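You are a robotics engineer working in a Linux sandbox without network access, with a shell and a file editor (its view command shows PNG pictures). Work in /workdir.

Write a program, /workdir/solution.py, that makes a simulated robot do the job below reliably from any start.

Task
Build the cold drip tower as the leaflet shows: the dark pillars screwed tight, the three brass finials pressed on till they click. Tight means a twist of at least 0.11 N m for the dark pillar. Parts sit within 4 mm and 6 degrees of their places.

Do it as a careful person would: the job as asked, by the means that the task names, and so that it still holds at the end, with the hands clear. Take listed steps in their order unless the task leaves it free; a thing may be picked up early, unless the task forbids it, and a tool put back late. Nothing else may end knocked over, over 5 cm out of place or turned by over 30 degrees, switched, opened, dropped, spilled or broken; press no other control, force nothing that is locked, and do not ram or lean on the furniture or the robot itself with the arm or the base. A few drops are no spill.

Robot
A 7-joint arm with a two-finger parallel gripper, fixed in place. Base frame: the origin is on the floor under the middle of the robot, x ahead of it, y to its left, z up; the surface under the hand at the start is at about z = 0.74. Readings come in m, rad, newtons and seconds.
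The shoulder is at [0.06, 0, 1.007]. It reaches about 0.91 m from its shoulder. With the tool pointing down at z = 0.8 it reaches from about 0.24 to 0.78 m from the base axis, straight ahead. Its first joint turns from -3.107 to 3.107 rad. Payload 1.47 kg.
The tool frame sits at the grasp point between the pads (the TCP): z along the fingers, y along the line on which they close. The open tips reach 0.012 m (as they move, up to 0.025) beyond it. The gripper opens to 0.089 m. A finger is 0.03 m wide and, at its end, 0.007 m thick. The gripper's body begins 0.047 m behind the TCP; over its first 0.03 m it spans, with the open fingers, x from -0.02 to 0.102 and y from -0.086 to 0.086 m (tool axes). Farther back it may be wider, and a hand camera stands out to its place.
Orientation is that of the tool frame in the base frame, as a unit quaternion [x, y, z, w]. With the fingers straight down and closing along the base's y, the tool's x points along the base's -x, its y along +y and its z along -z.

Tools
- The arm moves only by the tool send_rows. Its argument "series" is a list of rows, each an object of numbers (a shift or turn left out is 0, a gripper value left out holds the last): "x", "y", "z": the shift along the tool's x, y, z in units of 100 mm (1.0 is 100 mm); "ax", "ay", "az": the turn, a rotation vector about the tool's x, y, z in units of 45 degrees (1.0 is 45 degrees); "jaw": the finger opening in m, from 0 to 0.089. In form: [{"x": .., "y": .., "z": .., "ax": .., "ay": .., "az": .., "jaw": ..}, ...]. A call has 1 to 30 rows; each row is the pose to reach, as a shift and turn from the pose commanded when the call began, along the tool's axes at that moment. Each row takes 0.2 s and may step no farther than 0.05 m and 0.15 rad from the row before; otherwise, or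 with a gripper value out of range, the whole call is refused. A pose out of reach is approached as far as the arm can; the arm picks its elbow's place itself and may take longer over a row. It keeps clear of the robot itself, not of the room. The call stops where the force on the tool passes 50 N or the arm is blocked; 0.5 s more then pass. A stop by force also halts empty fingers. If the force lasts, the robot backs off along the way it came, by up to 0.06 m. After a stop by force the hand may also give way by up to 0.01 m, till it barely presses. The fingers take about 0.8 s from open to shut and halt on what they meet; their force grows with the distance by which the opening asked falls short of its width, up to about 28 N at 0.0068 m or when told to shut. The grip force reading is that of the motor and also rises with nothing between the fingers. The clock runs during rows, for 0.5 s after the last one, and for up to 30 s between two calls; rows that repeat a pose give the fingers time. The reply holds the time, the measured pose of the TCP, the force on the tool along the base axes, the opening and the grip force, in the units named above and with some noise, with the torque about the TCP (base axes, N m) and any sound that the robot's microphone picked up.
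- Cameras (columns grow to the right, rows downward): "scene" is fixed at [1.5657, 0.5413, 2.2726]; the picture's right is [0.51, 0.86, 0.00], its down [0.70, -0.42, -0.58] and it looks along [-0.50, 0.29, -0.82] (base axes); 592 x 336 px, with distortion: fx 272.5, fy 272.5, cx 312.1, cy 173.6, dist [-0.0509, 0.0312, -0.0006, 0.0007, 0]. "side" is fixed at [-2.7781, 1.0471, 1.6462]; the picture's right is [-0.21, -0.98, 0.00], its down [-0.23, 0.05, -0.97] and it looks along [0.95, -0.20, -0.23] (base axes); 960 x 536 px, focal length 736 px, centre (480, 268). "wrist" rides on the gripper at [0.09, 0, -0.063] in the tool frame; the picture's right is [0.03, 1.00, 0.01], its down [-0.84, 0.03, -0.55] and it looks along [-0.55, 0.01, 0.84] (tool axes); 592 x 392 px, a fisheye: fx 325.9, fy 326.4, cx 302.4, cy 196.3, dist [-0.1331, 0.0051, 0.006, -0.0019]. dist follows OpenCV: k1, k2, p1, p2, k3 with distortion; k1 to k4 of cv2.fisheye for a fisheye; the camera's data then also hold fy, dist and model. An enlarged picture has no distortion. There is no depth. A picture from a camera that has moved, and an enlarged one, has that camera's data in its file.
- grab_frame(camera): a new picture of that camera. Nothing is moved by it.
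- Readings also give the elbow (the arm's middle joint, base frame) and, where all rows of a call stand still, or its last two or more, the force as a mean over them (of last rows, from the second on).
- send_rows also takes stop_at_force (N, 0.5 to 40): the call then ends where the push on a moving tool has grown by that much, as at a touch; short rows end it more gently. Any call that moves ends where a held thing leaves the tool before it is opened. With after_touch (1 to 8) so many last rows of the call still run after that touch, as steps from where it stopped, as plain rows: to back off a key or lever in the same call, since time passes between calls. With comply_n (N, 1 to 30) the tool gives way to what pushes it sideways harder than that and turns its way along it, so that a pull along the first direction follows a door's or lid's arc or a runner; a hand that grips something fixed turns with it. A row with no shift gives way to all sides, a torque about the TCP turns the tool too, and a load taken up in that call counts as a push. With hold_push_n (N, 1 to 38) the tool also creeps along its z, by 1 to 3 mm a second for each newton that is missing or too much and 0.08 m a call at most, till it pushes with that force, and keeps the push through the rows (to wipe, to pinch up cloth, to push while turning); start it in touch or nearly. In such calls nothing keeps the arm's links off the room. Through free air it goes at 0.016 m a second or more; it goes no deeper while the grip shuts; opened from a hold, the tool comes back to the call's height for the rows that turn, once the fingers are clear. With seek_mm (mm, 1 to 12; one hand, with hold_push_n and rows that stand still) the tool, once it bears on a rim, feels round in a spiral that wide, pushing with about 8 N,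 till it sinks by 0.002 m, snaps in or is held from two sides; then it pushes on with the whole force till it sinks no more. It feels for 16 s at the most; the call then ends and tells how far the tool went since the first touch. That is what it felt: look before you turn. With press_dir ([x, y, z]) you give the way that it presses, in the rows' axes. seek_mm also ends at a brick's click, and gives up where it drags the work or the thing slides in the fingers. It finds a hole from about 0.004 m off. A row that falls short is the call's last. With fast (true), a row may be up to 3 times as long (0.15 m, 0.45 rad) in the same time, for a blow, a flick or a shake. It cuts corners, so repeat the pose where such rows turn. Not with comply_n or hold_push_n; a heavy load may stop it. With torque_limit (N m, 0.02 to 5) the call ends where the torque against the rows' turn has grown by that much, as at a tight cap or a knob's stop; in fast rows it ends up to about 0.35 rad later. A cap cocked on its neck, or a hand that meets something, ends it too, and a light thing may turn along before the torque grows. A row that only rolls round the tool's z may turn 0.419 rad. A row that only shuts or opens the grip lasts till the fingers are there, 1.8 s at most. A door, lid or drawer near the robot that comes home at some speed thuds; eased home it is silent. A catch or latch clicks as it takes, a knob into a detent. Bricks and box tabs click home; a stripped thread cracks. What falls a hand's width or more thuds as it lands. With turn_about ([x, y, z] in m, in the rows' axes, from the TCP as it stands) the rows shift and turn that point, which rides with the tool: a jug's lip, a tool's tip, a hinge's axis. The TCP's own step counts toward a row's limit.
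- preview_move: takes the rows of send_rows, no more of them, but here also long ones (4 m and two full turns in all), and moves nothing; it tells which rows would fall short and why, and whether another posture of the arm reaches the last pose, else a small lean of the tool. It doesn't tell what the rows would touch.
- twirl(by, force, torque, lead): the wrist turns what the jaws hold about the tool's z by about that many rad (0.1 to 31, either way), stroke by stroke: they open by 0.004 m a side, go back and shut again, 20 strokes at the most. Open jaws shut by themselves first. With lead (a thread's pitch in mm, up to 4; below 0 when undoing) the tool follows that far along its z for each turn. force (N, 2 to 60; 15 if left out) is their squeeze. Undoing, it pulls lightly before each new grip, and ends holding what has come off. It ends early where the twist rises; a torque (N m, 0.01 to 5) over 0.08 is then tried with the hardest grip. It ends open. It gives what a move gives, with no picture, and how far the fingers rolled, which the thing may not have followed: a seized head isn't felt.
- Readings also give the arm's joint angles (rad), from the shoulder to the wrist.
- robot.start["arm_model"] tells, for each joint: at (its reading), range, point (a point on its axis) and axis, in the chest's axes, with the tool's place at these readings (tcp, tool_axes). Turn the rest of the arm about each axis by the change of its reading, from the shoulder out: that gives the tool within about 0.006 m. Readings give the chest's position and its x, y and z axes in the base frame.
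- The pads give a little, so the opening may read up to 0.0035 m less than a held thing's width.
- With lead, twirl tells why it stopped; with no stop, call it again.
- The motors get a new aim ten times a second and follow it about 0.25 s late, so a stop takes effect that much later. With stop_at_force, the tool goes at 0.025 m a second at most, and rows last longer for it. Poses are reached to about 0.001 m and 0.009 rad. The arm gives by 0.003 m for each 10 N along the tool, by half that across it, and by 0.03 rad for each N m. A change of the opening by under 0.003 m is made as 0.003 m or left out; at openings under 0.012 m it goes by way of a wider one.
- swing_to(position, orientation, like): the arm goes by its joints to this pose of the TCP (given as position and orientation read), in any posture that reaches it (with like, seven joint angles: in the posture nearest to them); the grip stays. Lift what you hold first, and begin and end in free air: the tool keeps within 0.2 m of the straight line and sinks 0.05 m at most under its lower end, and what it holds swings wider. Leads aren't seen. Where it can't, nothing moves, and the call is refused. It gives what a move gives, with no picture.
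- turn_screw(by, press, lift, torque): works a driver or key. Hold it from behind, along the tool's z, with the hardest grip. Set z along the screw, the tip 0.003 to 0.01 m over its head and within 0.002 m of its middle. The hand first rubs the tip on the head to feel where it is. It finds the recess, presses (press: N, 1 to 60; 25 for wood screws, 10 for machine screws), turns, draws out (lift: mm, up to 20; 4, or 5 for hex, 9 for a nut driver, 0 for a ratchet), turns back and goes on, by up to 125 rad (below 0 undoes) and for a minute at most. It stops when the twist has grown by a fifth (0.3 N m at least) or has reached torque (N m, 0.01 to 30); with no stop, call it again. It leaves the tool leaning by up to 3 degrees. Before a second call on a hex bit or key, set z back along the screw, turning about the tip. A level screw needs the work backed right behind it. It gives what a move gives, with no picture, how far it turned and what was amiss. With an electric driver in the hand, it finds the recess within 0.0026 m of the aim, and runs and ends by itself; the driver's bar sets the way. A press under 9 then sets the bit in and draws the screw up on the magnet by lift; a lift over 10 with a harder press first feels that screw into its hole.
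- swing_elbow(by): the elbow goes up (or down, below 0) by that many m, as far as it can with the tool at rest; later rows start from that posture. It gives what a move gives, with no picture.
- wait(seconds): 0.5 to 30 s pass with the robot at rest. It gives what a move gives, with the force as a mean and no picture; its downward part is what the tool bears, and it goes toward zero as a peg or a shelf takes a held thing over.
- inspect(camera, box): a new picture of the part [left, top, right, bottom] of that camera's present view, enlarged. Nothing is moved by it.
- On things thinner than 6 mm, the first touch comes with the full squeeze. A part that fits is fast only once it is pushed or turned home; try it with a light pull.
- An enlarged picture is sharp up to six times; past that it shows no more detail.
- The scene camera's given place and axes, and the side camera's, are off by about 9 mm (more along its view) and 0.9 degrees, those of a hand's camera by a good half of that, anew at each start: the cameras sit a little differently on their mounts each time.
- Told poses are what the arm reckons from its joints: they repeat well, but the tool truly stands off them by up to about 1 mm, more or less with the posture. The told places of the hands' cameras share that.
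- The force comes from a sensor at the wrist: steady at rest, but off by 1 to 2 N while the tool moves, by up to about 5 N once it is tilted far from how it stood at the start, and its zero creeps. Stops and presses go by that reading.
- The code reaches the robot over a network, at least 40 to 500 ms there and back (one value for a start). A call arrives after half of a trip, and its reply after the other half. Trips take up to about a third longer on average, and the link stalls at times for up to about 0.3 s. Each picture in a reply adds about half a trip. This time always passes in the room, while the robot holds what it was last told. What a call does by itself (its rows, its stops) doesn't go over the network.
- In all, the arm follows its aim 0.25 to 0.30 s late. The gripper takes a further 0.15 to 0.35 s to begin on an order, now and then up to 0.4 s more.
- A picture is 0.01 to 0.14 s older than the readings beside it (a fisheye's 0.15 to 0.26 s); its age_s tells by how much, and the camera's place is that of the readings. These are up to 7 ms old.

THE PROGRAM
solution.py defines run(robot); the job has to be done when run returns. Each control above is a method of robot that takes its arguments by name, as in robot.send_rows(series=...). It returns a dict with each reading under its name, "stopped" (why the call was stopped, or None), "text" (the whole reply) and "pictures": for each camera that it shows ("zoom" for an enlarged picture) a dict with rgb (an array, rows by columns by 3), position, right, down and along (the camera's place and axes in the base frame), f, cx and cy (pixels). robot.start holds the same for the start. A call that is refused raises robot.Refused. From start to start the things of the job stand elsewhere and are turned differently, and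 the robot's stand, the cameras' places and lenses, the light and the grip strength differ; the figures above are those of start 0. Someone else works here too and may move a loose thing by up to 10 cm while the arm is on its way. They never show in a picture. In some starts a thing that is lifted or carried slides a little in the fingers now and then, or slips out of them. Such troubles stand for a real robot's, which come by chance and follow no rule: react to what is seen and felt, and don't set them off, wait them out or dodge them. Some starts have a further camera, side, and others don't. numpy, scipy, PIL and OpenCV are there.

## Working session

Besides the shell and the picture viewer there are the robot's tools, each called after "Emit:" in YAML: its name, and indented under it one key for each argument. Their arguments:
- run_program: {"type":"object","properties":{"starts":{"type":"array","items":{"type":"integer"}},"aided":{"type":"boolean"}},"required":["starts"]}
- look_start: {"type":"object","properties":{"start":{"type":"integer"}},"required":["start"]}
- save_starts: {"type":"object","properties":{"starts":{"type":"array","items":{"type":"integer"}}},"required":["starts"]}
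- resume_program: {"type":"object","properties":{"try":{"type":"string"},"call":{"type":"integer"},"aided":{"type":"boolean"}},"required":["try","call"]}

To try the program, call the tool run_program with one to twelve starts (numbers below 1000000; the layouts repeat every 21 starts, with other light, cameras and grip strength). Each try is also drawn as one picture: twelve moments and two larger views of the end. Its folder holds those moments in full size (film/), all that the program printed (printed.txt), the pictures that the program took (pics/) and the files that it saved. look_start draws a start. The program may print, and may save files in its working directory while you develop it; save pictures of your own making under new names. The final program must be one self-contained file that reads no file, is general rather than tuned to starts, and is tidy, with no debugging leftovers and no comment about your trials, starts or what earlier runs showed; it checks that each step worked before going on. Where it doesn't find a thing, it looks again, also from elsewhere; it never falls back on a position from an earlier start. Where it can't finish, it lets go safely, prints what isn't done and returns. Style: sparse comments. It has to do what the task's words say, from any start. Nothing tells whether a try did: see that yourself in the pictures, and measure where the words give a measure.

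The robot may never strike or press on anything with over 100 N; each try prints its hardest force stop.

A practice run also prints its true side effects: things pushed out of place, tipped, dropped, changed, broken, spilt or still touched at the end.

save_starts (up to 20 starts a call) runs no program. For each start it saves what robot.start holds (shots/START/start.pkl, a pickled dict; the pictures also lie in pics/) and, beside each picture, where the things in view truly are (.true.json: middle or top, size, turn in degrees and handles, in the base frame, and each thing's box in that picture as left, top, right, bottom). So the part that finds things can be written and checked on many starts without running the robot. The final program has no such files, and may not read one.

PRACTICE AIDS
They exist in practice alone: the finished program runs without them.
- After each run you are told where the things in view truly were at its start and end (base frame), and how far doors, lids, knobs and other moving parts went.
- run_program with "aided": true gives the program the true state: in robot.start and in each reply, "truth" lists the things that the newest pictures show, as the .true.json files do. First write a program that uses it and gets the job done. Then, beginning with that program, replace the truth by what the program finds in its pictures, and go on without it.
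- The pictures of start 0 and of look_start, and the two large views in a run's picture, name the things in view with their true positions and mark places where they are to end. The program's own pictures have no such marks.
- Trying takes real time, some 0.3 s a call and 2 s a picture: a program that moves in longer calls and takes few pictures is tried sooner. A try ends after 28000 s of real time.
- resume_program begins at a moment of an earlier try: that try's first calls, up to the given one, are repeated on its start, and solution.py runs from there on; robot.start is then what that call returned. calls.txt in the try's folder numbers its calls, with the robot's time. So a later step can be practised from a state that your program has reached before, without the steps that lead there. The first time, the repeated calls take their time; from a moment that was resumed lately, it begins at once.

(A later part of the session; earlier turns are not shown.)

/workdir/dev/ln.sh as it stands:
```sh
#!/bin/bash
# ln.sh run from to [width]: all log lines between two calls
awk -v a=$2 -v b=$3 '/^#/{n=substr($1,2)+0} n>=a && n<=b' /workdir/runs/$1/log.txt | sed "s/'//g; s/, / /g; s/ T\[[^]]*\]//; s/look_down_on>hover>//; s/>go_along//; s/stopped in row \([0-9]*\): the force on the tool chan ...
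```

```bash
cd /workdir && cat src/30_arm.py
```

```text
# ---------------------------------------------------------------- the arm

OPEN = 0.089
# Balls about the wrist: back along the forearm, along the elbow's axis, along the wrist's, to the tool's, along that; radius.
LINKS = MM * np.array([(0, 0, 0, 0, 0, 52), (0, 0, -65, 0, 0, 50), (60, 0, -75, 0, 0, 42), (115, 0, -55, 0, 0, 42),
                       (160, 0, -5, 0, 0, 50), (215, 0, 0, 0, 0, 50), (280, 0, 0, 0, 0, 58), (290, -70, 0, 0, 0, 65),
                       (0, 0, 15, 0, 0, 52), (0, 0, 15, 76, -10, 52), (0, 0, 0, 76, 0, 52), (0, 0, 0, 76, 50, 50)])
MAST = [post([-0.115, 0.185, 0], 1.5, 0.025), post([-0.08, 0.185, 1.46], 0.15, 0.1)]   # the robot's own, with its head


class Arm:
    """Kinematics of the arm, used to try motions before they are made."""

    def __init__(self, start):
        model, chest = start["arm_model"], np.array(start["chest position"])
        self.at = np.array(model["at"])
        self.low, self.high = np.array(model["range"]).T
        self.points = np.array(model["point"] + [model["tcp"]]) + chest
        self.axes = unit(np.array(model["axis"]))
        self.tool = Rotation.from_matrix(np.array(model["tool_axes"]).T).as_matrix()
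        self.skew = np.array([np.cross(np.eye(3), axis) for axis in self.axes])
        self.shoulder = self.points[0]

    def forward(self, joints):
        """Joint points with the TCP last, joint axes, and the tool's axes."""
        change = (joints - self.at)[:, None, None]
        turns = np.eye(3) + np.sin(change) * self.skew + (1 - np.cos(change)) * self.skew @ self.skew
        frames = np.array(list(itertools.accumulate(turns, np.matmul)))
        links = np.einsum("nij,nj->ni", frames, np.diff(self.points, axis=0))
        points = np.cumsum(np.vstack([self.shoulder, links]), 0)
        return points, np.einsum("nij,nj->ni", frames, self.axes), frames[-1] @ self.tool

    def pose(self, joints):
        points, _, axes = self.forward(joints)
        return points[-1], axes

    def azimuth(self, point):
        return bearing(point - self.shoulder)

    def reach(self, point):
        return norm((point - self.shoulder)[..., :2])

    def place(self, azimuth, reach, height):
        return at_height(self.shoulder + reach * heading(azimuth), height)

    def attitude(self, pose):
        """The tool's roll and its leans outwards and sideways, as seen from the shoulder."""
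        axes = turn(-self.azimuth(pose[0]) * UP) @ pose[1]
        lean = turn_onto(-UP, axes[:, 2])
        sideways, inward, _ = turn_of(lean)
        return bearing(lean.T @ axes[:, 0]), -inward, sideways

    def solve(self, pose, seed=None, elbow=0.0):
        """The joints for the pose, onward from the seed or else with the elbow turned this far aside; or None."""
        roll, outward, sideways = self.attitude(pose)
        guess = [self.azimuth(pose[0]) - 0.6 * elbow, 0.2, elbow, 1.7, sideways, 1.3 - 0.5 * outward, -roll]
        joints, free = np.array(guess if seed is None else seed), (np.arange(7) != 2) | (seed is not None)
        for _ in range(25):
            points, pivots, tool = self.forward(joints)
            error = np.r_[pose[0] - points[-1], 0.3 * turn_of(pose[1] @ tool.T)]
            if norm(error) < 0.3 * MM:
                return joints
            jacobian = np.c_[np.cross(pivots, points[-1] - points[:7]), 0.3 * pivots][free]
            step = np.linalg.solve(jacobian @ jacobian.T + 1e-4 * np.eye(free.sum()), jacobian @ error)
            joints[free] += step / max(1, 2 * np.abs(step).max())
        return None

    def comfortable(self, joints):
        """Whether every joint has room to spare, with the elbow and the wrist not stretched."""
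        return np.all((joints > self.low + 0.12) & (joints < self.high - 0.12)) and joints[3] > 0.65 and joints[5] > 0.15

    def swing(self, start, end, step):
        """Postures from start to end, between which the hand moves by about this step."""
        shares = np.linspace(0, 1, 9)
        poses = [self.pose(start + share * (end - start)) for share in shares]
        pace = max(max(norm(a[0] - b[0]), 0.2 * norm(turn_of(a[1].T @ b[1]))) for a, b in zip(poses, poses[1:]))
        return np.linspace(start, end, int(pace / shares[1] / step) + 2)[1:]

    def balls(self, joints):
        """The forearm and the wrist, which bulge sideways along the axes of their joints."""
        points, axes, _ = self.forward(joints)
        frame = np.array([-axes[4], axes[3], axes[5], np.cross(axes[6], axes[5]), axes[6]])
        return np.c_[points[5] + LINKS[:, :5] @ frame, LINKS[:, 5]]


def fingertip(opening):
    """How far the tips reach beyond the TCP at this opening."""
    return np.sqrt(0.055 ** 2 - (opening / 2 - 0.009) ** 2) - 0.030


def finger_corners(opening):
    sections = [(x, y, -back) for back, thick in ((0, 8), (42, 17)) for x in (-15.5, 15.5) for y in (0, thick)]
    return np.array(sections) * MM + [0, opening / 2, fingertip(opening)]


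def finger_balls(opening):
    half, tip = opening / 2 / MM, fingertip(opening) / MM
    finger = [(x, half + 3.5, tip - back, 4) for x in (-12, 0, 12) for back in (4, 12)]
    finger += [(x, half + size, tip - back, size) for x in (-9, 9) for back, size in ((22, 6), (33, 8))]
    finger += [(0, half + 14, tip - 47, 15), (0, half + 25, tip - 62, 16), (0, half / 2 + 35, tip / 2 - 76, 18)]
    return np.array(finger) * MM


def hand_balls(opening):
    """The gripper with its camera as balls (x, y, z, radius) in the tool frame."""
    body = np.array([(0, 0, -67, 20), (0, 22, -105, 40), (0, -22, -105, 40), (0, 0, -145, 44), (0, 0, -195, 46),
                     (0, 0, -247, 50), (95, 0, -75, 30), (68, 0, -110, 14), (45, 0, -135, 14),
                     (-50, 12, -112, 22), (-50, -12, -112, 22), (-50, 0, -135, 22)]) * MM
    finger = finger_balls(min(opening, OPEN))
    return np.vstack([finger, finger * [1, -1, 1, 1], body])
```

```bash
cd /workdir && grep -n "falls short" runs/044_start79/log.txt | head -20; grep -n "^#" runs/044_start79/log.txt | awk '$2>525 && $2<570' | head -5; cat src/40_hand.py
```

```text
551:  TROUBLE 544 the hand was held up: the arm falls short
556:  TROUBLE 548 the hand was held up: the arm falls short
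558:  TROUBLE 549 the hand was held up: the arm falls short
560:  TROUBLE 550 the hand was held up: the arm falls short
562:  TROUBLE 551 the hand was held up: the arm falls short
564:  TROUBLE 552 the hand was held up: the arm falls short
22:#32 54s survey>sight_inserts>go>travel>swing swing_to  p[274.2,359.7,1124.5] F[-0.3,-1.1,-0.3] T[0.19,-0.04,0.02] w88.8 q[1.0,-0.6,0.0,2.3,0.1,0.9,-0.1] 
23:#33 56s survey>sight_inserts>go>travel>swing swing_to  p[419.0,57.3,1117.8] F[0.0,-0.5,-0.7] T[0.08,-0.04,0.02] w88.8 q[0.1,-0.8,0.0,2.4,0.0,1.0,-0.0] 
175:#197 536s secure>screw twirl {'by': 22, 'force': 15, 'torque': 0.15, 'lead': 1.25} p[300.9,-272.0,870.1] F[0.1,-0.2,-0.5] T[0.05,0.02,0.0] w29.3 q[-0.7,-0.2,-0.2,2.6,-0.1,0.8,1.1] fingers rolled: 1.082 strokes: 3 stopped: the twist at the wrist rose to the torque asked for
177:#198 537s secure>release>grip 2  p[300.9,-272.1,870.1] F[0.1,-0.2,-0.6] T[0.01,0.03,0.0] w32.4 q[-0.7,-0.2,-0.2,2.6,-0.1,0.8,1.1] 
178:#199 539s secure>release 4  p[300.6,-271.8,890.8] F[0.2,-0.2,-0.6] T[0.03,0.02,-0.01] w32.4 q[-0.7,-0.3,-0.2,2.5,-0.1,0.8,1.1] 
# ---------------------------------------------------------------- moving

MARGIN = 15 * MM
SLIDE = 25 * MM                # room under a carried part, should it slide in the fingers
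CRUISE = 0.11                  # the height over the table that longer ways keep to
VIAS = [(0.6, 0.35), (0.3, 0.35), (0.48, 0.48), (0.38, 0.56)]   # reaches and heights by which a way may lead


class Room:
    """All that the hand has to keep clear of."""

    def __init__(self):
        self.table = 0.74
        self.fixtures = []
        self.racks = []            # low posts where wood was seen beside a part
        self.homes = []            # the parts as they were first seen
        self.loose = []
        self.tower = []

    @property
    def plate(self):
        """The topmost of the base and the shelves in the tower."""
        return [part for part in self.tower if part.kind.holes][-1]

    def move_tower(self, plate):
        before = self.plate.foot, self.plate.axes
        for part in self.tower:
            part.update(part.seen_from(before).carried((plate.foot, plate.axes)))

    def cylinders(self, without=None):
        parts = [part.cylinders() for part in self.loose + self.tower if part is not without]
        return np.vstack([post(np.zeros(3), self.table, 2)] + MAST + self.fixtures + self.racks + parts)


class Hand:
    def __init__(self, robot, room):
        self.robot, self.room, self.arm = robot, room, Arm(robot.start)
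        self.held = None           # the part in the fingers, in the tool frame
        self.clamp = 0.0           # the opening at which they closed on it
        self.sounds = ""
        self.note(robot.start)

    def note(self, reading):
        self.reading = reading
        self.pose = np.array(reading["position"]), Rotation.from_quat(reading["orientation"]).as_matrix()
        self.aim = self.pose
        self.opening = reading["grip_width"]
        self.joints = np.array(reading["joint angles"])
        self.sounds += " ".join(line for line in reading["text"].splitlines() if line.startswith("heard"))
        if self.held and self.opening < self.clamp - 5 * MM:
            raise Trouble(f"the {self.held.kind.name} slipped from the fingers")

    @property
    def load(self):
        return [self.held.carried(self.pose)] if self.held else []

    @property
    def snapped(self):
        return "snap" in self.sounds or "click" in self.sounds

    def rows(self, poses):
        (origin, axes), spin, rows = self.aim, np.zeros(3), []
        for place, tool in poses:
            short = turn_of(axes.T @ tool)
            spin = min((short, short - 2 * np.pi * unit(short + 1e-12)), key=lambda option: norm(option - spin))
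            step = np.r_[(place - origin) @ axes / 0.1, spin / (np.pi / 4)]
            rows.append(dict(zip(("x", "y", "z", "ax", "ay", "az"), step.tolist())))
        return rows

    def follow(self, poses, jaw=None, **options):
        """Goes through the poses, a row each; tells whether it got to the end."""
        for first in range(0, len(poses), 30):
            batch = poses[first:first + 30]
            rows = self.rows(batch)
            if jaw is not None:
                rows[0]["jaw"] = float(np.clip(jaw, 0, OPEN))
            self.note(self.robot.send_rows(series=rows, **options))
            if self.reading["stopped"] or "hold_push_n" in options:
                return False
            self.aim = batch[-1]
        return True

    def line(self, goal, step=0.03, **options):
        return self.follow(between(self.aim, goal, step) + [goal], **options)

    def feel(self, shift, force=4, step=4 * MM):
        """Shifts gently; tells whether it touched something on the way."""
        start, way = self.aim, unit(shift)
        touched = not self.line(shifted(start, shift), step, stop_at_force=force)
        if touched:
            self.aim = shifted(start, (self.pose[0] - start[0]) @ way * way)
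        return touched

    def settle(self, goal, point=np.zeros(3)):
        """Goes to the goal and trims the pose until this point of the tool frame is in place."""
        if not self.line(goal, 5 * MM, stop_at_force=5):
            raise Trouble("the hand met something in its way")
        for gain in (0.8, 0.6, 0.5):
            error = goal[0] + goal[1] @ point - self.pose[0] - self.pose[1] @ point
            skew = turn_of(goal[1] @ self.pose[1].T)
            if norm(error[:2]) < 0.5 * MM and abs(error[2]) < 1.2 * MM and norm(skew) < 0.008:
                break
            axes = turn(gain * skew * (norm(skew) > 0.005)) @ self.aim[1]
            self.line((self.aim[0] + gain * error + (self.aim[1] - axes) @ point, axes))

    def grip(self, opening):
        self.follow([self.aim] * 2, jaw=opening)

    def rest(self):
        """Lets the arm come to a standstill, since pictures are older than the readings."""
        self.follow([self.aim])

    def balls(self, opening=None):
        """The hand and what it holds, with the fingers both as they are and at this opening."""
        balls = [hand_balls(width) for width in (self.opening, opening) if width is not None]
        return np.vstack(balls + [self.held.balls()] if self.held else balls)

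    def posture(self, pose, cylinders, seed=None, elbows=(0, 0.6, -0.6, 1.1, -1.1)):
        """Joints for the pose that keep the arm clear, with the elbow turned aside where it has to be; or None."""
        for elbow in elbows if seed is None else (0,):
            joints = self.arm.solve(pose, seed, elbow)
            easy = joints is not None and self.arm.comfortable(joints)
            if easy and clearance(self.arm.balls(joints), cylinders) > MARGIN:
                return joints
            if not easy and not elbow:
                break
        return None

    def trace(self, poses):
        """The joints with which the arm would end after these rows; None if it would not stay clear."""
        joints, cylinders = self.joints, self.room.cylinders()
        for pose in poses:
            if (joints := self.posture(pose, cylinders, joints)) is None:
                break
        return joints

    def fits(self, pose, opening=None, seed=None):
        cylinders = self.room.cylinders()
        return clearance(carried(self.balls(opening), pose), cylinders) > MARGIN and self.posture(pose, cylinders, seed) is not None

    def approaches(self, pose, joints, balls, cylinders):
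        """Postures in free air from which the hand comes straight down to this pose."""
        tightest = min(clearance(carried(balls, pose), cylinders) - MM, 3 * MM)
        for rise in np.arange(0, 0.4, 0.02):
            raised = shifted(pose, rise * UP)
            gap = clearance(carried(balls, raised), cylinders)
            joints = self.posture(raised, cylinders, joints)
            if joints is None or gap < tightest:
                return
            if gap > MARGIN:
                yield joints

    def free(self, postures, balls, cylinders, caution=0.0):
        """Whether a motion through these postures is clear, the more so where it is fast."""
        return all(clearance(np.vstack([carried(balls, self.arm.pose(joints)), self.arm.balls(joints)]), cylinders)
                   > 0.9 * MARGIN + caution * min(k, len(postures) - 1 - k, 5) / 5 for k, joints in enumerate(postures))

    def route(self, goal, seed, balls, caution, slide, floor):
        """Postures of the shortest clear way of this form: straight up, by the joints above the floor, straight down."""
        arm, cylinders, vias = self.arm, self.room.cylinders(), []
        ends = list(self.approaches(goal, seed, balls, cylinders))[::2]
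        starts = [arm.solve(shifted(self.aim, rise * UP), self.joints) for rise in np.arange(0, 0.64, 0.045) ** 2] + [self.joints]
        for pose, (reach, height) in itertools.product((self.aim, goal), VIAS):
            azimuth = arm.azimuth(pose[0])
            for axes in pose[1], tool_axes(azimuth + np.clip(arm.attitude(pose)[0], -2.5, 2.5)):
                vias.append(self.posture((arm.place(azimuth, reach, self.room.table + height), axes), cylinders, elbows=[0]))
        cylinders[0, 6] += floor
        cylinders[:, 2] += slide
        starts, ends, vias = ([joints for joints in postures if joints is not None and self.free([joints], balls, cylinders)]
                              for postures in (starts, ends, vias))
        nodes, reached = ends + vias + starts, set()
        places = [arm.pose(joints)[0] for joints in nodes]
        queue = [(norm(places[k] - self.aim[0]), [k]) for k in range(len(ends + vias), len(nodes))]
        while queue:
            cost, way = heapq.heappop(queue)
            here = way[-1]
            swing = arm.swing(nodes[way[-2]], nodes[here], 0.02) if len(way) > 1 and here not in reached else []
            if here in reached or not self.free(swing, balls, cylinders, caution):
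                continue
            if here < len(ends):
                return [nodes[k] for k in way]
            reached.add(here)
            for k in range(len(ends + vias)):
                length = norm(places[k] - places[here]) + 0.1 * np.abs(nodes[k] - nodes[here]).max() + 0.05
                heapq.heappush(queue, (cost + length + (k < len(ends)) * norm(places[k] - goal[0]), way + [k]))
        return None

    def lowest(self, place, axes, balls, cylinders):
        """The lowest pose over this place at which the hand can carry a part."""
        pose = at_height(place, self.room.table + 0.7), axes
        while (gap := clearance(carried(balls, pose), cylinders)) > MARGIN:
            pose = shifted(pose, -max(gap - MARGIN, 5 * MM) * UP)
        return shifted(pose, (SLIDE + MARGIN - gap) * UP)

    def low_way(self, goal, roll, step=0.02):
        """The cost and poses of a way that keeps the held part close over the table, where a fall does least harm."""
        arm, cylinders, balls, (origin, axes) = self.arm, self.room.cylinders(), self.balls(), self.aim
        chord = at_height(goal[0] - origin, 0)
        count, aside = int(norm(chord) / step) + 1, step * unit(np.cross(chord, UP))
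        cells = list(itertools.product(range(-3, count + 1), range(-2, 8)))
        places = origin + cells @ np.array([chord / count, aside * np.sign(aside @ (origin - arm.shoulder))])
        angles = arm.azimuth(places) - arm.azimuth(origin) + roll * np.clip(1.3 * np.array(cells)[:, 0] / count, 0, 1)
        poses = [self.lowest(place, turn(angle * UP) @ axes, balls, cylinders) for place, angle in zip(places, angles)]
        rises = np.array([9 if self.posture(pose, cylinders, elbows=[0]) is None else max(pose[0][2] - origin[2], -0.02) for pose in poses])
        lengths = cdist(places, places)
        risks = (lengths + np.abs(rises - rises[:, None])) * (np.maximum(rises, rises[:, None]) + 0.05)
        costs, onward = dijkstra(risks * (lengths < 1.5 * step), indices=cells.index((count, 0)), return_predecessors=True)
        way = [cells.index((0, 0))]
        while onward[way[-1]] >= 0:
            way.append(onward[way[-1]])
        rises = ndimage.grey_closing(ndimage.maximum_filter1d(rises[way], 3), 5)
        rises = rises[:np.flatnonzero(rises < rises[len(way) // 3:].min() + 0.03)[-1] + 1]
        poses = [(places[k] + rise * UP, poses[k][1]) for k, rise in zip(way, rises)]
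        return (costs[way[0]], poses) if self.trace(poses) is not None else (np.inf, [])

    def swing(self, end):
        """Goes by the joints, in stretches short enough to stay near the straight line."""
        stages = np.linspace(self.joints, end, int(np.abs(end - self.joints)[:6].max()) + 2)
        for before, joints in zip(stages, stages[1:]):
            position, axes = self.arm.pose(joints)
            try:
                self.note(self.robot.swing_to(position=position.tolist(), like=joints.tolist(),
                                              orientation=Rotation.from_matrix(axes).as_quat().tolist()))
            except self.robot.Refused:
                self.follow([self.arm.pose(posture) for posture in self.arm.swing(before, joints, 0.025)])
            if self.reading["stopped"]:
                return False
            self.aim = position, axes
        return True

    def travel(self, goal, opening=None, seed=None):
        """Goes to the goal through free air, gently with a part; the fingers take their opening once they are clear."""
        arm, balls, step = self.arm, self.balls(opening), 0.025 if self.held else 0.04
        distance = norm((goal[0] - self.aim[0])[:2])
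        if self.held and distance > 0.15:
            rolls = arm.attitude(goal)[0] - arm.attitude(self.aim)[0], 0
            low = min((self.low_way(goal, roll) for roll in rolls), key=lambda way: way[0])[1]
            if low and self.follow([pose for leg in zip([self.aim] + low, low + low[-1:]) for pose in between(*leg, 0.03)]):
                distance = 0
        terms = itertools.product((0.025, 0), (SLIDE, 0) if self.held else (0,), (CRUISE, 0) if distance > 0.05 else (0,))
        way = next(filter(None, (self.route(goal, seed, balls, *term) for term in terms)), None)
        if not way:
            raise Trouble("there is no clear way for the hand")
        up, down = between(self.aim, arm.pose(way[0]), step), between(arm.pose(way[-1]), goal, step)
        legs = [[arm.pose(joints) for joints in arm.swing(start, end, step)] for start, end in zip(way, way[1:])]
        rows = [pose for leg in [up, *legs, down] for pose in leg + leg[-1:]]
        if self.held and (joints := self.trace(rows)) is not None and abs(joints[2] - way[-1][2]) < 0.6:
            arrived = self.follow(rows)
        else:
            arrived = self.is_at(up[-1]) or self.follow(up)
            if not self.held and opening is not None and abs(self.opening - opening) > 3 * MM:
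                self.grip(opening)
            arrived = arrived and all(map(self.swing, way[1:])) and (self.is_at(goal) or self.follow(down + [goal]))
        if not arrived or not self.is_at(goal):
            raise Trouble(f"the hand was held up: {self.reading['stopped'] or 'the arm falls short'}")

    def is_at(self, pose):
        return norm(self.pose[0] - pose[0]) < 5 * MM and norm(turn_of(pose[1].T @ self.pose[1])) < 0.03
```

```bash
cd /workdir && dev/ln.sh 044_start79 535 562 420
```

```text
#535 1262s fetch>pick>grasp>settle 7 {5} p[303.3,138.8,793.2] F[0.0,0.5,-0.1] w34.1 q[0.5,-0.3,-0.0,2.9,-0.0,0.5,-2.4] 
#536 1264s fetch>pick>grasp>feel 7 {4} p[303.4,138.6,770.1] F[0.3,0.5,0.0] w34.1 q[0.5,-0.2,-0.0,2.9,-0.0,0.4,-2.4] 
#537 1266s fetch>pick>grasp>grip 2  p[303.5,138.7,770.3] F[0.1,0.4,0.3] w18.0 q[0.5,-0.2,-0.0,2.9,-0.0,0.4,-2.4] 
#538 1268s fetch>pick>feel 8 {8} p[303.0,138.6,800.0] F[-0.2,0.3,-0.4] w18.0 q[0.5,-0.3,-0.0,2.9,-0.0,0.5,-2.4] 
#539 1272s put>bring>hover>travel 13  p[292.8,-76.2,809.5] F[0.1,0.4,-0.6] w18.0 q[-0.1,-0.5,-0.3,3.0,-0.3,0.6,-2.2] 
#540 1277s put>bring>hover>travel 16  p[292.6,-75.6,1206.8] F[0.1,0.0,-0.6] w18.0 q[-0.0,-0.6,-0.1,1.9,-0.1,1.9,-2.2] 
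#541 1279s put>bring>hover>travel>swing swing_to  p[331.7,-73.1,1138.5] F[-0.5,-1.1,-1.5] w18.0 q[-0.8,-0.7,-0.1,2.3,0.7,1.7,-2.1] 
#543 1281s put>bring>hover>travel>swing 13  p[338.6,-87.1,1137.7] F[-0.3,-1.2,-1.4] w18.0 q[-0.9,-0.7,-0.1,2.4,0.8,1.6,-2.1] out of reach approached as far as the arm can: row 2 (row 2: the arm would meet the robots body; short by 0.005 m and 0.052 rad)
  send_rows 543  [-0.3,-1.2,-1.4] out of reach approached as far as the arm can: row 2 (row 2: the arm would meet the robots body; short by 0.005 m and 
#544 1282s put>bring>hover>travel 3  p[332.3,-111.4,1107.3] F[-0.3,-1.0,-1.6] w18.0 q[-0.9,-0.7,-0.1,2.4,0.8,1.6,-2.2] 
  TROUBLE 544 the hand was held up: the arm falls short
#545 1284s recover>still_holding>grip 2  p[332.3,-111.2,1107.5] F[-0.2,-1.0,-1.4] w18.0 q[-0.9,-0.7,-0.1,2.4,0.8,1.6,-2.2] 
#546 1285s recover>measure_held>zoom>rest 1  p[332.3,-111.2,1107.5] F[-0.2,-1.0,-1.3] w18.0 q[-0.9,-0.7,-0.1,2.4,0.8,1.6,-2.2] 
  held 547 finial 1.0 foot moved [1.1,0.0,0.4] turned [-0.0,-0.009,0.0]
#548 1292s recover>check_tower>look_at>go>travel 25  p[404.0,72.1,1205.6] F[0.9,1.3,0.0] w18.0 q[-0.3,-0.0,0.8,1.5,-0.5,2.2,-0.0] 
  TROUBLE 548 the hand was held up: the arm falls short
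#549 1295s recover>check_tower>look_at>go>travel 10  p[329.8,50.4,1232.0] F[0.4,0.9,-0.4] w18.0 q[-0.2,-0.6,0.5,1.8,-0.3,1.8,-0.3] 
  TROUBLE 549 the hand was held up: the arm falls short
#550 1298s recover>check_tower>look_at>go>travel 9  p[382.7,39.4,1175.2] F[1.1,1.4,-0.2] w18.0 q[-0.4,-0.3,0.7,1.7,-0.4,2.0,-0.1] 
  TROUBLE 550 the hand was held up: the arm falls short
#551 1300s recover>check_tower>look_at>go>travel 8  p[320.7,19.7,1193.9] F[0.4,0.9,-0.4] w18.0 q[-0.2,-0.7,0.4,2.0,-0.3,1.7,-0.4] 
  TROUBLE 551 the hand was held up: the arm falls short
#552 1304s recover>check_tower>look_at>go>travel 11  p[346.4,106.1,1301.3] F[0.3,0.9,-0.3] w18.0 q[-0.4,-0.3,0.8,1.4,-0.4,2.1,-0.2] 
  TROUBLE 552 the hand was held up: the arm falls short
#553 1305s put>bring>hover>travel 1  p[346.3,106.1,1301.3] F[0.3,0.8,-0.4] w18.0 q[-0.4,-0.3,0.8,1.4,-0.4,2.1,-0.2] 
#554 1308s put>bring>hover>travel>swing swing_to  p[367.8,-41.6,1201.5] F[-0.3,-0.4,-0.7] w18.0 q[-0.9,-0.3,0.4,1.6,0.5,2.1,-1.0] 
#555 1311s put>bring>hover>travel>swing swing_to  p[286.3,-282.6,1288.6] F[0.1,-1.4,-2.0] w18.0 q[-1.5,-0.2,-0.1,1.9,1.4,2.1,-1.8] 
#556 1314s put>bring>hover>travel 9  p[285.2,-282.8,1089.7] F[0.3,-1.4,-2.1] w18.0 q[-1.5,-0.0,-0.1,2.2,1.1,2.0,-2.3] 
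#557 1316s put>bring>measure_held>zoom>rest 1  p[285.3,-282.8,1089.6] F[0.4,-1.4,-2.0] w18.0 q[-1.5,-0.0,-0.1,2.2,1.1,2.0,-2.3] 
  held 558 finial 1.0 foot moved [0.1,0.1,-0.3] turned [-0.002,-0.003,-0.001]
#559 1318s put>track>measure>zoom>rest 1  p[285.3,-282.8,1089.6] F[0.4,-1.5,-2.0] w18.0 q[-1.5,-0.0,-0.1,2.2,1.1,2.0,-2.3] 
  measure 560 shelf True 0.92 [358.7,-250.7,1007.7] moved [-0.8,-0.8,0.0] axis [-0.0,-0.0] spin -38.3
#561 1321s put>lower>settle 9 {5} p[284.0,-282.9,1052.9] F[0.4,-1.6,-1.9] w18.0 q[-1.5,0.0,-0.1,2.3,1.1,1.9,-2.4] 
#562 1324s put>lower>feel 12 {4} p[284.0,-282.7,1040.9] F[0.7,-1.3,-0.3] w18.0 q[-1.5,0.1,-0.1,2.3,1.1,1.9,-2.4] touch10
  lowered 562 True [-0.5,0.7,1.5] F [0.7,-1.3,-0.3]
```

```bash
cd /workdir && cat src/60_build.py
```

```text
# ---------------------------------------------------------------- building

SPINS = np.arange(36) * np.pi / 18
LEANS = (0, 0.15, -0.15, 0.3, -0.3, 0.45, -0.45, 0.6, 0.8, 1.0, 1.25)
TIGHT = 0.15                   # the twist, in N m, to which a pillar is screwed
DRIFT = 0.5 * MM               # how far the hand strays outwards as it sinks


@dataclass(eq=False)
class Seat:
    """Where a part belongs: in line with these parts of the tower, with its foot at this height of the first."""
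    kind: Kind
    on: list
    height: float
    hole: int = None

    def target(self):
        first = self.on[0]
        if self.hole is not None:
            return Part(self.kind, first.size, first.pillar_places(self.height)[self.hole])
        studs = np.array([part.top for part in self.on])
        middle = studs.mean(0)
        spin = np.angle(np.exp(3j * bearing(studs - middle)).sum()) / 3
        return Part(self.kind, first.size, at_height(middle, first.at(self.height)[2]), turn(spin * UP))

    def holds(self, part):
        off = part.middle - self.target().middle
        return norm(off[:2]) < 3.5 * MM and abs(off[2]) < (3 + self.kind.proud) * MM and part.tilt < 0.08


def pose_for(part, held, spin=0.0):
    """The pose of the tool that has the held part where this one is."""
    axes = part.axes @ turn(spin * UP) @ held.axes.T
    return part.foot - axes @ held.foot, axes


def level_spins(part, held):
    """The spins about the part's axis at which the fingers close on a level line."""
    if not part.lying or abs(held.axis[1]) > 0.9:
        return SPINS
    return bearing(np.cross(part.axis, UP) @ part.axes) - bearing(held.axes[1]) + np.array([0, np.pi])


def grips(part):
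    """Ways to hold the part as it lies, the best first: their costs, the part in the tool frame, and its width."""
    shelf, found = part.kind is SHELF, []
    tilts = (part.tilt, -part.tilt) if part.lying and not shelf else (np.pi * round(part.tilt / np.pi),)
    points = np.array([(x, 0, -depth) for x in np.arange(-12.5, 13, 2.5) * (not shelf) for depth in range(4, 15)]) * MM
    corners = np.array([-EX, EX]) * 15 * MM - points[:, None]
    for (rank, (width, height, floor)), lean, tilt in itertools.product(enumerate(part.kind.holds), LEANS, tilts):
        width, pitch = width * part.size, wrap(lean + tilt)
        axes = tool_axes(0.0, pitch).T
        past_floor = (floor - height) * part.size - (corners @ axes[:, 2]).min(1)
        past_bottom = part.bottom + 1.5 * MM - part.at(height)[2] - (corners @ tool_axes(0.0, lean)[2]).min(1)
        excess = np.maximum(np.maximum(past_floor, past_bottom), 0)
        flaws = (0.03 * points[:, 2] + 0.04 * np.abs(points[:, 0]) + 0.3 * excess) / MM
        cost = 0.8 * rank + 3 * abs(lean) + 0.3 * (lean < 0) + 2 * max(-pitch - 0.45, 0) + 0.3 * flaws.min()
        for side in (-1, 1) if shelf else (0,):
            point = points[flaws.argmin()] + [0, side * (part.radius - width / 2), fingertip(width)]
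            found.append((cost, part.placed(point - height * part.size * axes[:, 2], axes), width))
    if part.kind is FINIAL and part.lying:
        length = FINIAL.height * part.size
        found.append((4, part.pointed((fingertip(length) - part.radius + 3 * MM) * UP, EY), length))
    return sorted(found, key=lambda grip: grip[0])


class Builder:
    def __init__(self, robot):
        self.robot, self.room = robot, Room()
        self.hand = Hand(robot, self.room)
        self.eye = Eye(self.hand)
        self.origin = None         # the held part as it lay
        self.missing = None        # a part that is no longer where it was
        self.goal = self.hand.aim  # the pose that the hand last made for
        self.failed = []           # the goals at which the present step went wrong
        self.rolled = 0.0          # how far the present pillar is screwed in

    def best_pose(self, part, held, width, spins, origin=None, rise=0.07):
        """The cost and pose of the tool that suit best to hold the part in its place, or None."""
        hand, others, options = self.hand, self.room.cylinders(without=origin or part), []
        opened = hand_balls(width + 0.011 * (width > 0))
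        balls, poses = np.vstack([opened, hand_balls(width)]), [pose_for(part, held, spin) for spin in spins]
        leans = np.array([angle_between(pose[1][:, 2], -UP) for pose in poses])
        for pose, lean in zip(poses, leans - leans.min()):
            if clearance(carried(balls, pose), others) > -MM:
                room = np.array([clearance(carried(balls, shifted(pose, lift * UP)), others[1:]) for lift in (0, 0.015)])
                doubt = sum(np.exp(-norm(place - pose[0]) / 0.02) * (axes[:, 1] @ pose[1][:, 1]) ** 8 for place, axes in self.failed)
                options.append((0.15 * hand.arm.attitude(pose)[0] ** 2 + np.exp(-room / (6 * MM)).sum() + 3 * lean + doubt, pose))
        for cost, pose in sorted(options, key=lambda option: option[0]):
            passing = np.vstack([carried(opened, shifted(pose, lift * UP)) for lift in np.arange(0, 0.15, 0.01)])
            hindered = clearance(passing, others) < -MM or part.kind is not SHELF and clearance(passing, part.cylinders()) < -2 * MM
            joints = None if hindered else hand.posture(pose, others)
            approaches = hand.approaches(shifted(pose, rise * UP), joints, np.vstack([balls, held.balls()]), others)
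            if joints is not None and next(approaches, None) is not None:
                return cost + abs(joints[2]), pose
        return None

    def seat_pose(self, target, held, width, origin=None):
        spins = THIRDS if target.kind is SHELF else level_spins(target, held)
        return self.best_pose(target, held, width, spins, origin)

    def plan_grip(self, part, target=None):
        """The best pose of the tool and width to take the part such that it can be brought to the target, or None."""
        least, best = np.inf, None
        for cost, held, width in grips(part):
            spins = SPINS if part.kind is SHELF else level_spins(part, held)
            blind = target and self.eye.lens.origin @ held.axis < 0 and len(self.failed) < 4
            taking = cost < least and not blind and self.best_pose(part, held, width, spins)
            putting = taking and (self.seat_pose(target, part.seen_from(taking[1]), width, part) if target else taking)
            if putting and cost + taking[0] + putting[0] < least:
                least, best = cost + taking[0] + putting[0], (taking[1], width)
        return best

    def hover(self, pose, least, opening=None):
        """Goes to the lowest free pose at least so far above this one, or else as high as the arm reaches."""
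        self.goal, seed = pose, self.hand.posture(pose, self.room.cylinders())
        for rise in np.r_[least + np.arange(0, 0.3, 0.01), np.arange(least, 0, -0.01)]:
            if self.hand.fits(shifted(pose, rise * UP), opening, seed):
                return self.hand.travel(shifted(pose, rise * UP), opening, seed)
        raise Trouble("there is no room for the hand")

    def look_down_on(self, part, pose):
        self.hover(pose, part.top[2] - pose[0][2] + (0.13 if part.kind is SHELF else 0.07), OPEN)

    def locate(self, part, target):
        """Goes over a loose part for this target and sees just where it lies."""
        doubted = self.failed and norm(self.failed[-1][0] - part.middle) < 0.06
        for _ in range(4):
            plan = not doubted and (self.plan_grip(part, target) or self.plan_grip(part))
            if plan:
                self.look_down_on(part, plan[0])
            confirmed = plan and self.eye.confirm(part)
            seen = confirmed or self.eye.examine(part)
            if not seen:
                self.disown(part)
                raise Trouble(f"there is no {part.kind.name} where one seemed to be")
            moved = norm(seen.foot - part.foot)
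            part.update(seen)
            if moved < 6 * MM or not confirmed:
                break

    def disown(self, part):
        self.room.loose.remove(part)
        self.eye.rejected.append(part)
        self.missing = part

    def grasp(self, part, pose, width):
        """Closes the fingers on the part; gives the way back out."""
        hand, balls = self.hand, part.balls()
        above = part.axis if part.tilt < 0.3 or part.kind is SHELF else UP
        rise = ((balls[:, :3] - pose[0]) @ above + balls[:, 3]).max() + fingertip(width) + 7 * MM
        roomy = clearance(carried(hand_balls(width + 0.016), pose), self.room.cylinders(without=part)[1:]) > 2 * MM
        self.hover(pose, np.clip(hand.aim[0][2] - pose[0][2], rise, rise + 0.12), width + (0.016 if roomy else 0.009))
        hand.settle(shifted(pose, rise * above))
        if hand.feel(-rise * above) and (hand.pose[0] - pose[0]) @ above > 2.5 * MM:
            raise Trouble(f"a finger met something on the way to the {part.kind.name}")
        hand.grip(0)
        if not -5 * MM < hand.opening - width < 2 * MM:
            hand.grip(max(width, hand.opening) + 0.016)
            raise Trouble(f"the fingers did not close on the {part.kind.name}")
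        hand.clamp = hand.opening
        return above

    def pick(self, part, target, aside=False):
        """Lifts the part; where that grip will not bring it to the target, it is laid down elsewhere."""
        hand, direct = self.hand, not aside and self.plan_grip(part, target)
        plan = direct or self.plan_grip(part)
        if not plan:
            self.draw_out(part)
            raise Trouble(f"the {part.kind.name} cannot be gripped where it is")
        above = self.grasp(part, *plan)
        hand.held, self.origin = part.seen_from(plan[0]), part
        self.room.loose.remove(part)
        if hand.feel(0.03 * above, 8, 5 * MM):
            hand.line(plan[0])
            self.room.loose.append(part)
            self.release()
            self.disown(part)
            raise Trouble(f"what looked like the {part.kind.name} does not come up")
        if not direct:
            self.lay_down(self.better_place(target) or part)
            raise Trouble(f"the {part.kind.name} had to be laid anew")

    def free_spots(self, part):
        """Spots amid the kit with room for the part and for the hand, the best first."""
        room = self.room
        taken = np.vstack([room.cylinders(without=part)[1:]] + [home.cylinders() for home in room.homes if home.kind.rest])
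        spots = np.array([at_height((a.middle + b.middle) / 2, room.table) for a, b in itertools.combinations(room.homes, 2)])
        free = gaps(np.c_[spots + 0.02 * UP, np.full(len(spots), max(part.radius, norm(part.top - part.middle)))], taken)
        forearms = spots + np.linspace(0, 0.5, 6)[:, None, None] * (self.hand.arm.shoulder - spots)
        merits = 8 * np.minimum(free, 0.05) + 3 * norm((forearms - room.plate.foot)[..., :2]).min(0, initial=0.25)
        merits -= norm(spots - part.middle) + 2 * np.abs(self.hand.arm.reach(spots) - 0.48)
        return [spots[index] for index in np.argsort(-merits) if free[index] > 0.01]

    def overshadowed(self, part):
        """Whether the finished tower would keep the arm from the part, or nearly so."""
        room, base = self.room, self.room.tower[0]
        loose, room.loose = room.loose, [Part(TOWER, base.size, base.foot)]
        pose, _ = self.plan_grip(part) or (None, None)
        easy = pose and angle_between(pose[1][:, 2], -UP) + abs(self.hand.posture(pose, room.cylinders())[2]) < 0.7
        room.loose = loose
        return not easy

    def plan_stroke(self, part):
        """The pose and the shift with which the shut fingers draw the part into the open, from behind it or on it."""
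        hand, others, body, fingers = self.hand, self.room.cylinders(without=part), part.balls(), hand_balls(0)
        lengths, ways = (0, 0.01, 0.03, 0.05), []
        for way in (unit(at_height(spot - part.middle, 0)) for spot in self.free_spots(part)):
            now, *later = (clearance(body + np.r_[length * way, 0], others[1:]) for length in lengths)
            if min(later) > min(now, 0) - 3 * MM and all(way @ other < 0.95 for other in ways):
                ways.append(way)
        for share, lean, way in itertools.product((1, 0.6, 0.3, 0), (0, 0.3, -0.3, 0.6, 0.9), ways[:5]):
            point = part.middle - share * (((part.middle - body[:, :3]) @ way + body[:, 3]).max() + 0.018) * way
            under = body[norm((body[:, :3] - point)[:, :2]) < body[:, 3] + 8 * MM]
            point[2] = (under[:, 2] + under[:, 3]).max(initial=max(part.bottom, self.room.table)) + 0.015 * abs(lean) + 2 * MM
            tools = sorted((tool_axes(spin, lean) for spin in SPINS[::2]), key=lambda axes: -abs(axes[:, 1] @ way))
            for pose in ((point - fingertip(0) * axes[:, 2], axes) for axes in tools):
                stroke = [shifted(pose, length * way) for length in lengths]
                clear = all(clearance(carried(fingers, step), others) > 0 for step in stroke)
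                joints = hand.posture(pose, others) if clear else None
                if (joints is not None and hand.posture(stroke[-1], others, joints) is not None
                        and next(hand.approaches(pose, joints, fingers, others), None) is not None):
                    return pose, lengths[-1] * way
        return None

    def draw_out(self, part):
        if stroke := self.plan_stroke(part):
            hand, (pose, shift) = self.hand, stroke
            self.hover(pose, 0.02, 0)
            hand.feel(pose[0] - hand.aim[0] - 5 * MM * UP, 2, 2 * MM)
            hand.feel(shift, 8)
            part.foot = part.foot + 0.6 * at_height(hand.pose[0] - pose[0], 0)
            hand.line(shifted(hand.aim, 0.02 * UP), 0.01)

    def better_place(self, target):
        """The held part as it can be laid on a free spot for another grip that brings it to the target, or None."""
        hand, part = self.hand, self.origin
        axes = [UP] * (part.kind not in (DARK, PALE, CUP))
        axes += list(np.sin(part.kind.on_side) * spokes(8) + np.cos(part.kind.on_side) * UP) * (part.kind is not SHELF)
        for axis, spot in itertools.product(axes, self.free_spots(part)[:4]):
            laid = part.resting(spot, axis)
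            if self.seat_pose(laid, hand.held, hand.clamp) and not self.overshadowed(laid) and self.plan_grip(laid, target):
                return laid
        return None

    def lay_down(self, part):
        """Lays the held part down in this place, or else on a free spot just as it hangs in the fingers."""
        hand = self.hand
        hanging = [part.resting(spot, tool_axes(hand.arm.azimuth(spot)) @ hand.held.axis) for spot in self.free_spots(part)]
        part = next((place for place in [part] + hanging if self.seat_pose(place, hand.held, hand.clamp)), part)
        self.bring(part)
        self.lower(part)
        self.room.loose.insert(0, part.placed(part.foot, hand.load[0].axes))
        self.release()

    def bring(self, target):
        """Carries the held part over its place and sees how it sits in the fingers by now."""
        plan = self.seat_pose(target, self.hand.held, self.hand.clamp)
        if not plan:
            raise Trouble(f"the place of the {target.kind.name} is out of reach")
        self.hover(plan[1], target.entry + 0.04)
        self.eye.measure_held()

    def aligned(self, target):
        """The pose next to the present one that has the held part at the target."""
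        now = self.hand.load[0]
        spin = bearing(turn_onto(now.axis, target.axis) @ now.axes[:, 0] @ target.axes)
        return pose_for(target, self.hand.held, spin - wrap(spin, THIRDS[1]) * (target.kind is SHELF))

    def lower(self, target):
        """Lowers the held part until it is felt to sit; where it lands on a rim, it is tried a little aside."""
        hand, entry, seated = self.hand, target.entry, target.kind.proud * target.size + 2 * MM
        drift = DRIFT * heading(hand.arm.azimuth(target.foot))
        for offset in np.vstack([np.zeros(3), 1.2 * MM * spokes(4), 2.4 * MM * spokes(7), 3.7 * MM * spokes(10)]):
            pose = self.aligned(target)
            hand.settle(shifted(pose, offset - drift + (entry + 4 * MM) * UP), hand.held.foot)
            start = hand.aim
            for force in (4, 8, 14, 20):
                touched = hand.feel((pose[0][2] - hand.pose[0][2] - (5 + 0.4 * force) * MM) * UP, force, 2 * MM)
                short = hand.pose[0][2] - pose[0][2]
                if touched and (short < seated or force > 4 and short < min(seated + 3 * MM, entry - 3 * MM)):
                    return
                if short > entry - 2 * MM:
                    break
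            self.eye.measure_held()
            if touched and abs(hand.load[0].foot[2] - target.foot[2]) < seated:
                return
            hand.line(shifted(start, 0.01 * UP), 8 * MM)
            if not touched:
                break
        raise Trouble(f"the {target.kind.name} does not go into its place")

    def release(self):
        hand = self.hand
        hand.held = None
        hand.grip(max(hand.opening, hand.clamp + 0.012))
        hand.line(shifted(hand.aim, 0.02 * UP), 0.01)

    def put(self, seat):
        """Sets the held part into its seat and adds it to the tower; the fingers stay round it."""
        hand, eye, support = self.hand, self.eye, seat.on[0]
        if not seat.holds(hand.load[0]):
            self.bring(seat.target())
            if seat.kind is not SHELF and not eye.track() and not self.failed:
                raise Trouble("the tower is not where it was")
            if support.kind in (TUBE, GLOBE) and (seen := eye.measure(support)) and norm(seen.foot - support.foot) < 3 * MM:
                support.update(seen)
        hand.sounds, self.rolled = "", 0.0
        if not seat.holds(hand.load[0]):
            self.lower(seat.target())
        self.add(hand.load[0], seat)
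        hand.held = None

    def add(self, part, seat):
        foot = at_height(part.foot, seat.target().foot[2])
        self.room.tower.append(part.placed(foot, turn_onto(part.axis, UP) @ part.axes))

    def secure(self, seat):
        """Fastens the newest part of the tower as its kind needs, lets go, and checks it."""
        part = self.room.tower[-1]
        if part.kind is DARK:
            self.screw(part)
        self.release()
        if not (self.press(part) if part.kind is FINIAL else self.seen_seated(part, seat)):
            self.room.loose.insert(0, self.room.tower.pop())
            raise Trouble(f"the {part.kind.name} is not in its place")

    def seen_seated(self, part, seat):
        eye = self.eye
        with contextlib.suppress(Trouble):
            self.look_down_on(part, self.hand.aim)
        for roll in (None, 1.2, -1.2, 0):
            if roll is None or any(eye.go(eye.viewpoint(part.top, 0.22, roll, lean)) for lean in (0, 0.3, 0.6, 0.9, 1.2)):
                if (seen := eye.measure(part)) and seat.holds(seen):
                    part.update(seen)
                    return True
        return False

    def screw(self, pillar):
        """Screws a dark pillar in, held from straight above; one that binds early is backed out again."""
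        hand, (_, held, width) = self.hand, grips(pillar)[0]
        if norm(pillar.seen_from(hand.pose).foot - held.foot) > 0.015 or angle_between(hand.pose[1][:, 2], -UP) > 0.025:
            self.release()
            plan = self.best_pose(pillar, held, width, SPINS)
            if not plan:
                raise Trouble("a dark pillar cannot be reached from above")
            self.grasp(pillar.placed(pillar.at(4)), shifted(plan[1], 4 * pillar.size * UP), width)
        for _ in range(3):
            hand.note(self.robot.twirl(by=22, force=15, torque=TIGHT, lead=1.25))
            self.rolled += abs(hand.reading["fingers rolled"])
            if "torque" in str(hand.reading["stopped"]):
                if self.rolled > 8:
                    return
                hand.note(self.robot.twirl(by=-self.rolled - 1, force=25, lead=-1.25))
                self.rolled = 0.0
        self.room.loose.insert(0, self.room.tower.pop())
        raise Trouble("a dark pillar does not come tight")

    def press(self, finial):
        """Presses a finial home with the side of the shut fingers until it is heard to snap."""
        hand, axes = self.hand, tool_axes(0.0, np.pi / 2).T
        under = finial.placed(np.array([-15, 0, 12]) * MM - FINIAL.height * finial.size * axes[:, 2], axes)
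        plan = self.best_pose(finial, under, 0, SPINS, rise=0.02)
        if not plan:
            raise Trouble("a finial cannot be reached to press it")
        self.hover(plan[1], 0.025, 0)
        hand.grip(0)
        hand.settle(shifted(plan[1], 8 * MM * UP))
        touched = hand.feel(-16 * MM * UP, step=2 * MM)
        for force in (12, 20, 28, 38, 38):
            if touched and not hand.snapped:
                hand.follow([hand.aim] * 6, hold_push_n=force, press_dir=(-UP @ hand.aim[1]).tolist())
        hand.line(shifted(hand.aim, 0.04 * UP), 8 * MM)
        hand.aim = hand.pose
        if touched and not hand.snapped:
            raise Trouble("a finial does not click")
        return touched

    def check_studs(self, seat):
        """Measures the pillars that are to carry a shelf, looking in between two of them."""
        eye, target = self.eye, seat.target()
        roll = wrap(bearing(target.axes[:, 0]) + np.pi - self.hand.arm.azimuth(target.foot), THIRDS[1])
        if any(eye.go(eye.viewpoint(target.foot, 0.23, roll, lean)) for lean in (0, 0.2, 0.4)):
            for pillar in seat.on:
                seen = eye.measure(pillar, tilt=0.015 if pillar.kind is PALE else 0.002)
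                if seen and seen.score > 0.7:
                    pillar.update(seen)

    def still_holding(self):
        hand = self.hand
        if hand.held:
            hand.clamp = 0
            hand.grip(0)
            hand.clamp = hand.opening
            if hand.opening < 4 * MM:
                self.missing, hand.held = hand.load[0], None
        return bool(hand.held)

    def recover(self, seat):
        """After a trouble: looks at the tower and for what is missing; a held part is laid down now and then."""
        if self.still_holding():
            self.eye.measure_held()
            if seat.holds(self.hand.load[0]):
                return
            if self.origin.kind is not seat.kind or len(self.failed) % 3 == 0:
                self.lay_down(self.better_place(seat.target()) or self.origin)
        else:
            self.release()
        self.eye.check_tower()
        if self.missing:
            self.eye.seek(self.missing)
            self.missing = None

    def clear_the_way(self, urgent):
        """Moves a part aside that would come to be out of reach behind the tower."""
        for part in self.room.loose:
            if part.kind in (FINIAL, GLOBE, COVER) and self.overshadowed(part) and (urgent or self.plan_grip(part)):
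                target = Part(part.kind, part.size, self.room.tower[0].at(290))
                self.locate(part, target)
                self.pick(part, target, aside=True)

    def fetch(self, seat):
        """Takes a part for the seat into the fingers, unless it is found sitting there."""
        if seat.kind in (DARK, PALE) and seat.hole == 0 and len(self.failed) < 5:
            self.clear_the_way(urgent=seat.kind is PALE)
        if seat.kind is SHELF:
            self.check_studs(seat)
        if self.failed:
            self.room.loose = sorted(self.room.loose, key=lambda part: part.kind is seat.kind and not self.plan_grip(part))
        part = self.eye.find(seat.kind)
        self.locate(part, seat.target())
        if seat.holds(part):
            self.room.loose.remove(part)
            self.add(part, seat)
        else:
            self.pick(part, seat.target())

    def install(self, seat):
        step, self.failed, self.hand.sounds = len(self.room.tower), [], ""
        while True:
            try:
                if self.failed:
                    self.recover(seat)
                if len(self.room.tower) == step and not self.hand.held:
                    self.fetch(seat)
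                if self.hand.held:
                    self.put(seat)
                return self.secure(seat)
            except (Trouble, self.robot.Refused) as trouble:
                self.failed.append(self.goal)
                if len(self.failed) > 13:
                    del self.room.tower[step:]
                    raise Stuck(trouble) from trouble

    def seats(self):
        """The steps of the leaflet that are still to do."""
        def placed(kind):
            return [part for part in self.room.tower if part.kind is kind]

        base, lower, upper = placed(BASE), placed(SHELF)[:1], placed(SHELF)[1:]
        steps = [(DARK, base, 18, hole) for hole in range(3)]
        steps += [(CARAFE, base, 28), (SHELF, placed(DARK), 118), (TUBE, lower, -2), (BASKET, placed(TUBE) + base, 25)]
        steps += [(PALE, lower, 10, hole) for hole in range(3)] + [(SHELF, placed(PALE), 130)]
        steps += [(FINIAL, upper, 10, hole) for hole in range(3)]
        steps += [(CUP, upper, -24), (GLOBE, placed(CUP) + base, 37), (COVER, placed(GLOBE) + base, 95)]
        return [Seat(*step) for step in steps[len(self.room.tower[1:]):]]

    def build(self):
        for _ in range(3):
            with contextlib.suppress(Trouble):
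                self.eye.survey()
                break
        else:
            raise Stuck("the base is not seen well enough")
        while seats := self.seats():
            self.install(seats[0])

    def stand_clear(self):
        """Sets down whatever is still held and takes the hand away."""
        hand, regardless = self.hand, contextlib.suppress(Trouble, self.robot.Refused)
        with regardless:
            if self.still_holding():
                self.lay_down(self.origin)
        with regardless:
            if self.still_holding():
                hand.feel((self.room.table - hand.pose[0][2]) * UP)
                self.release()
        with regardless:
            azimuth = hand.arm.azimuth(hand.pose[0]) + 0.5
            self.hover((hand.arm.place(azimuth, 0.45, self.room.table), tool_axes(azimuth)), 0.45, OPEN)


def run(robot):
    builder = Builder(robot)
    try:
        builder.build()
        print("The tower is built.")
    except Stuck as reason:
        print(f"Stopped: {reason}. Not done: {', '.join(seat.kind.name for seat in builder.seats())}.")
    builder.stand_clear()
```

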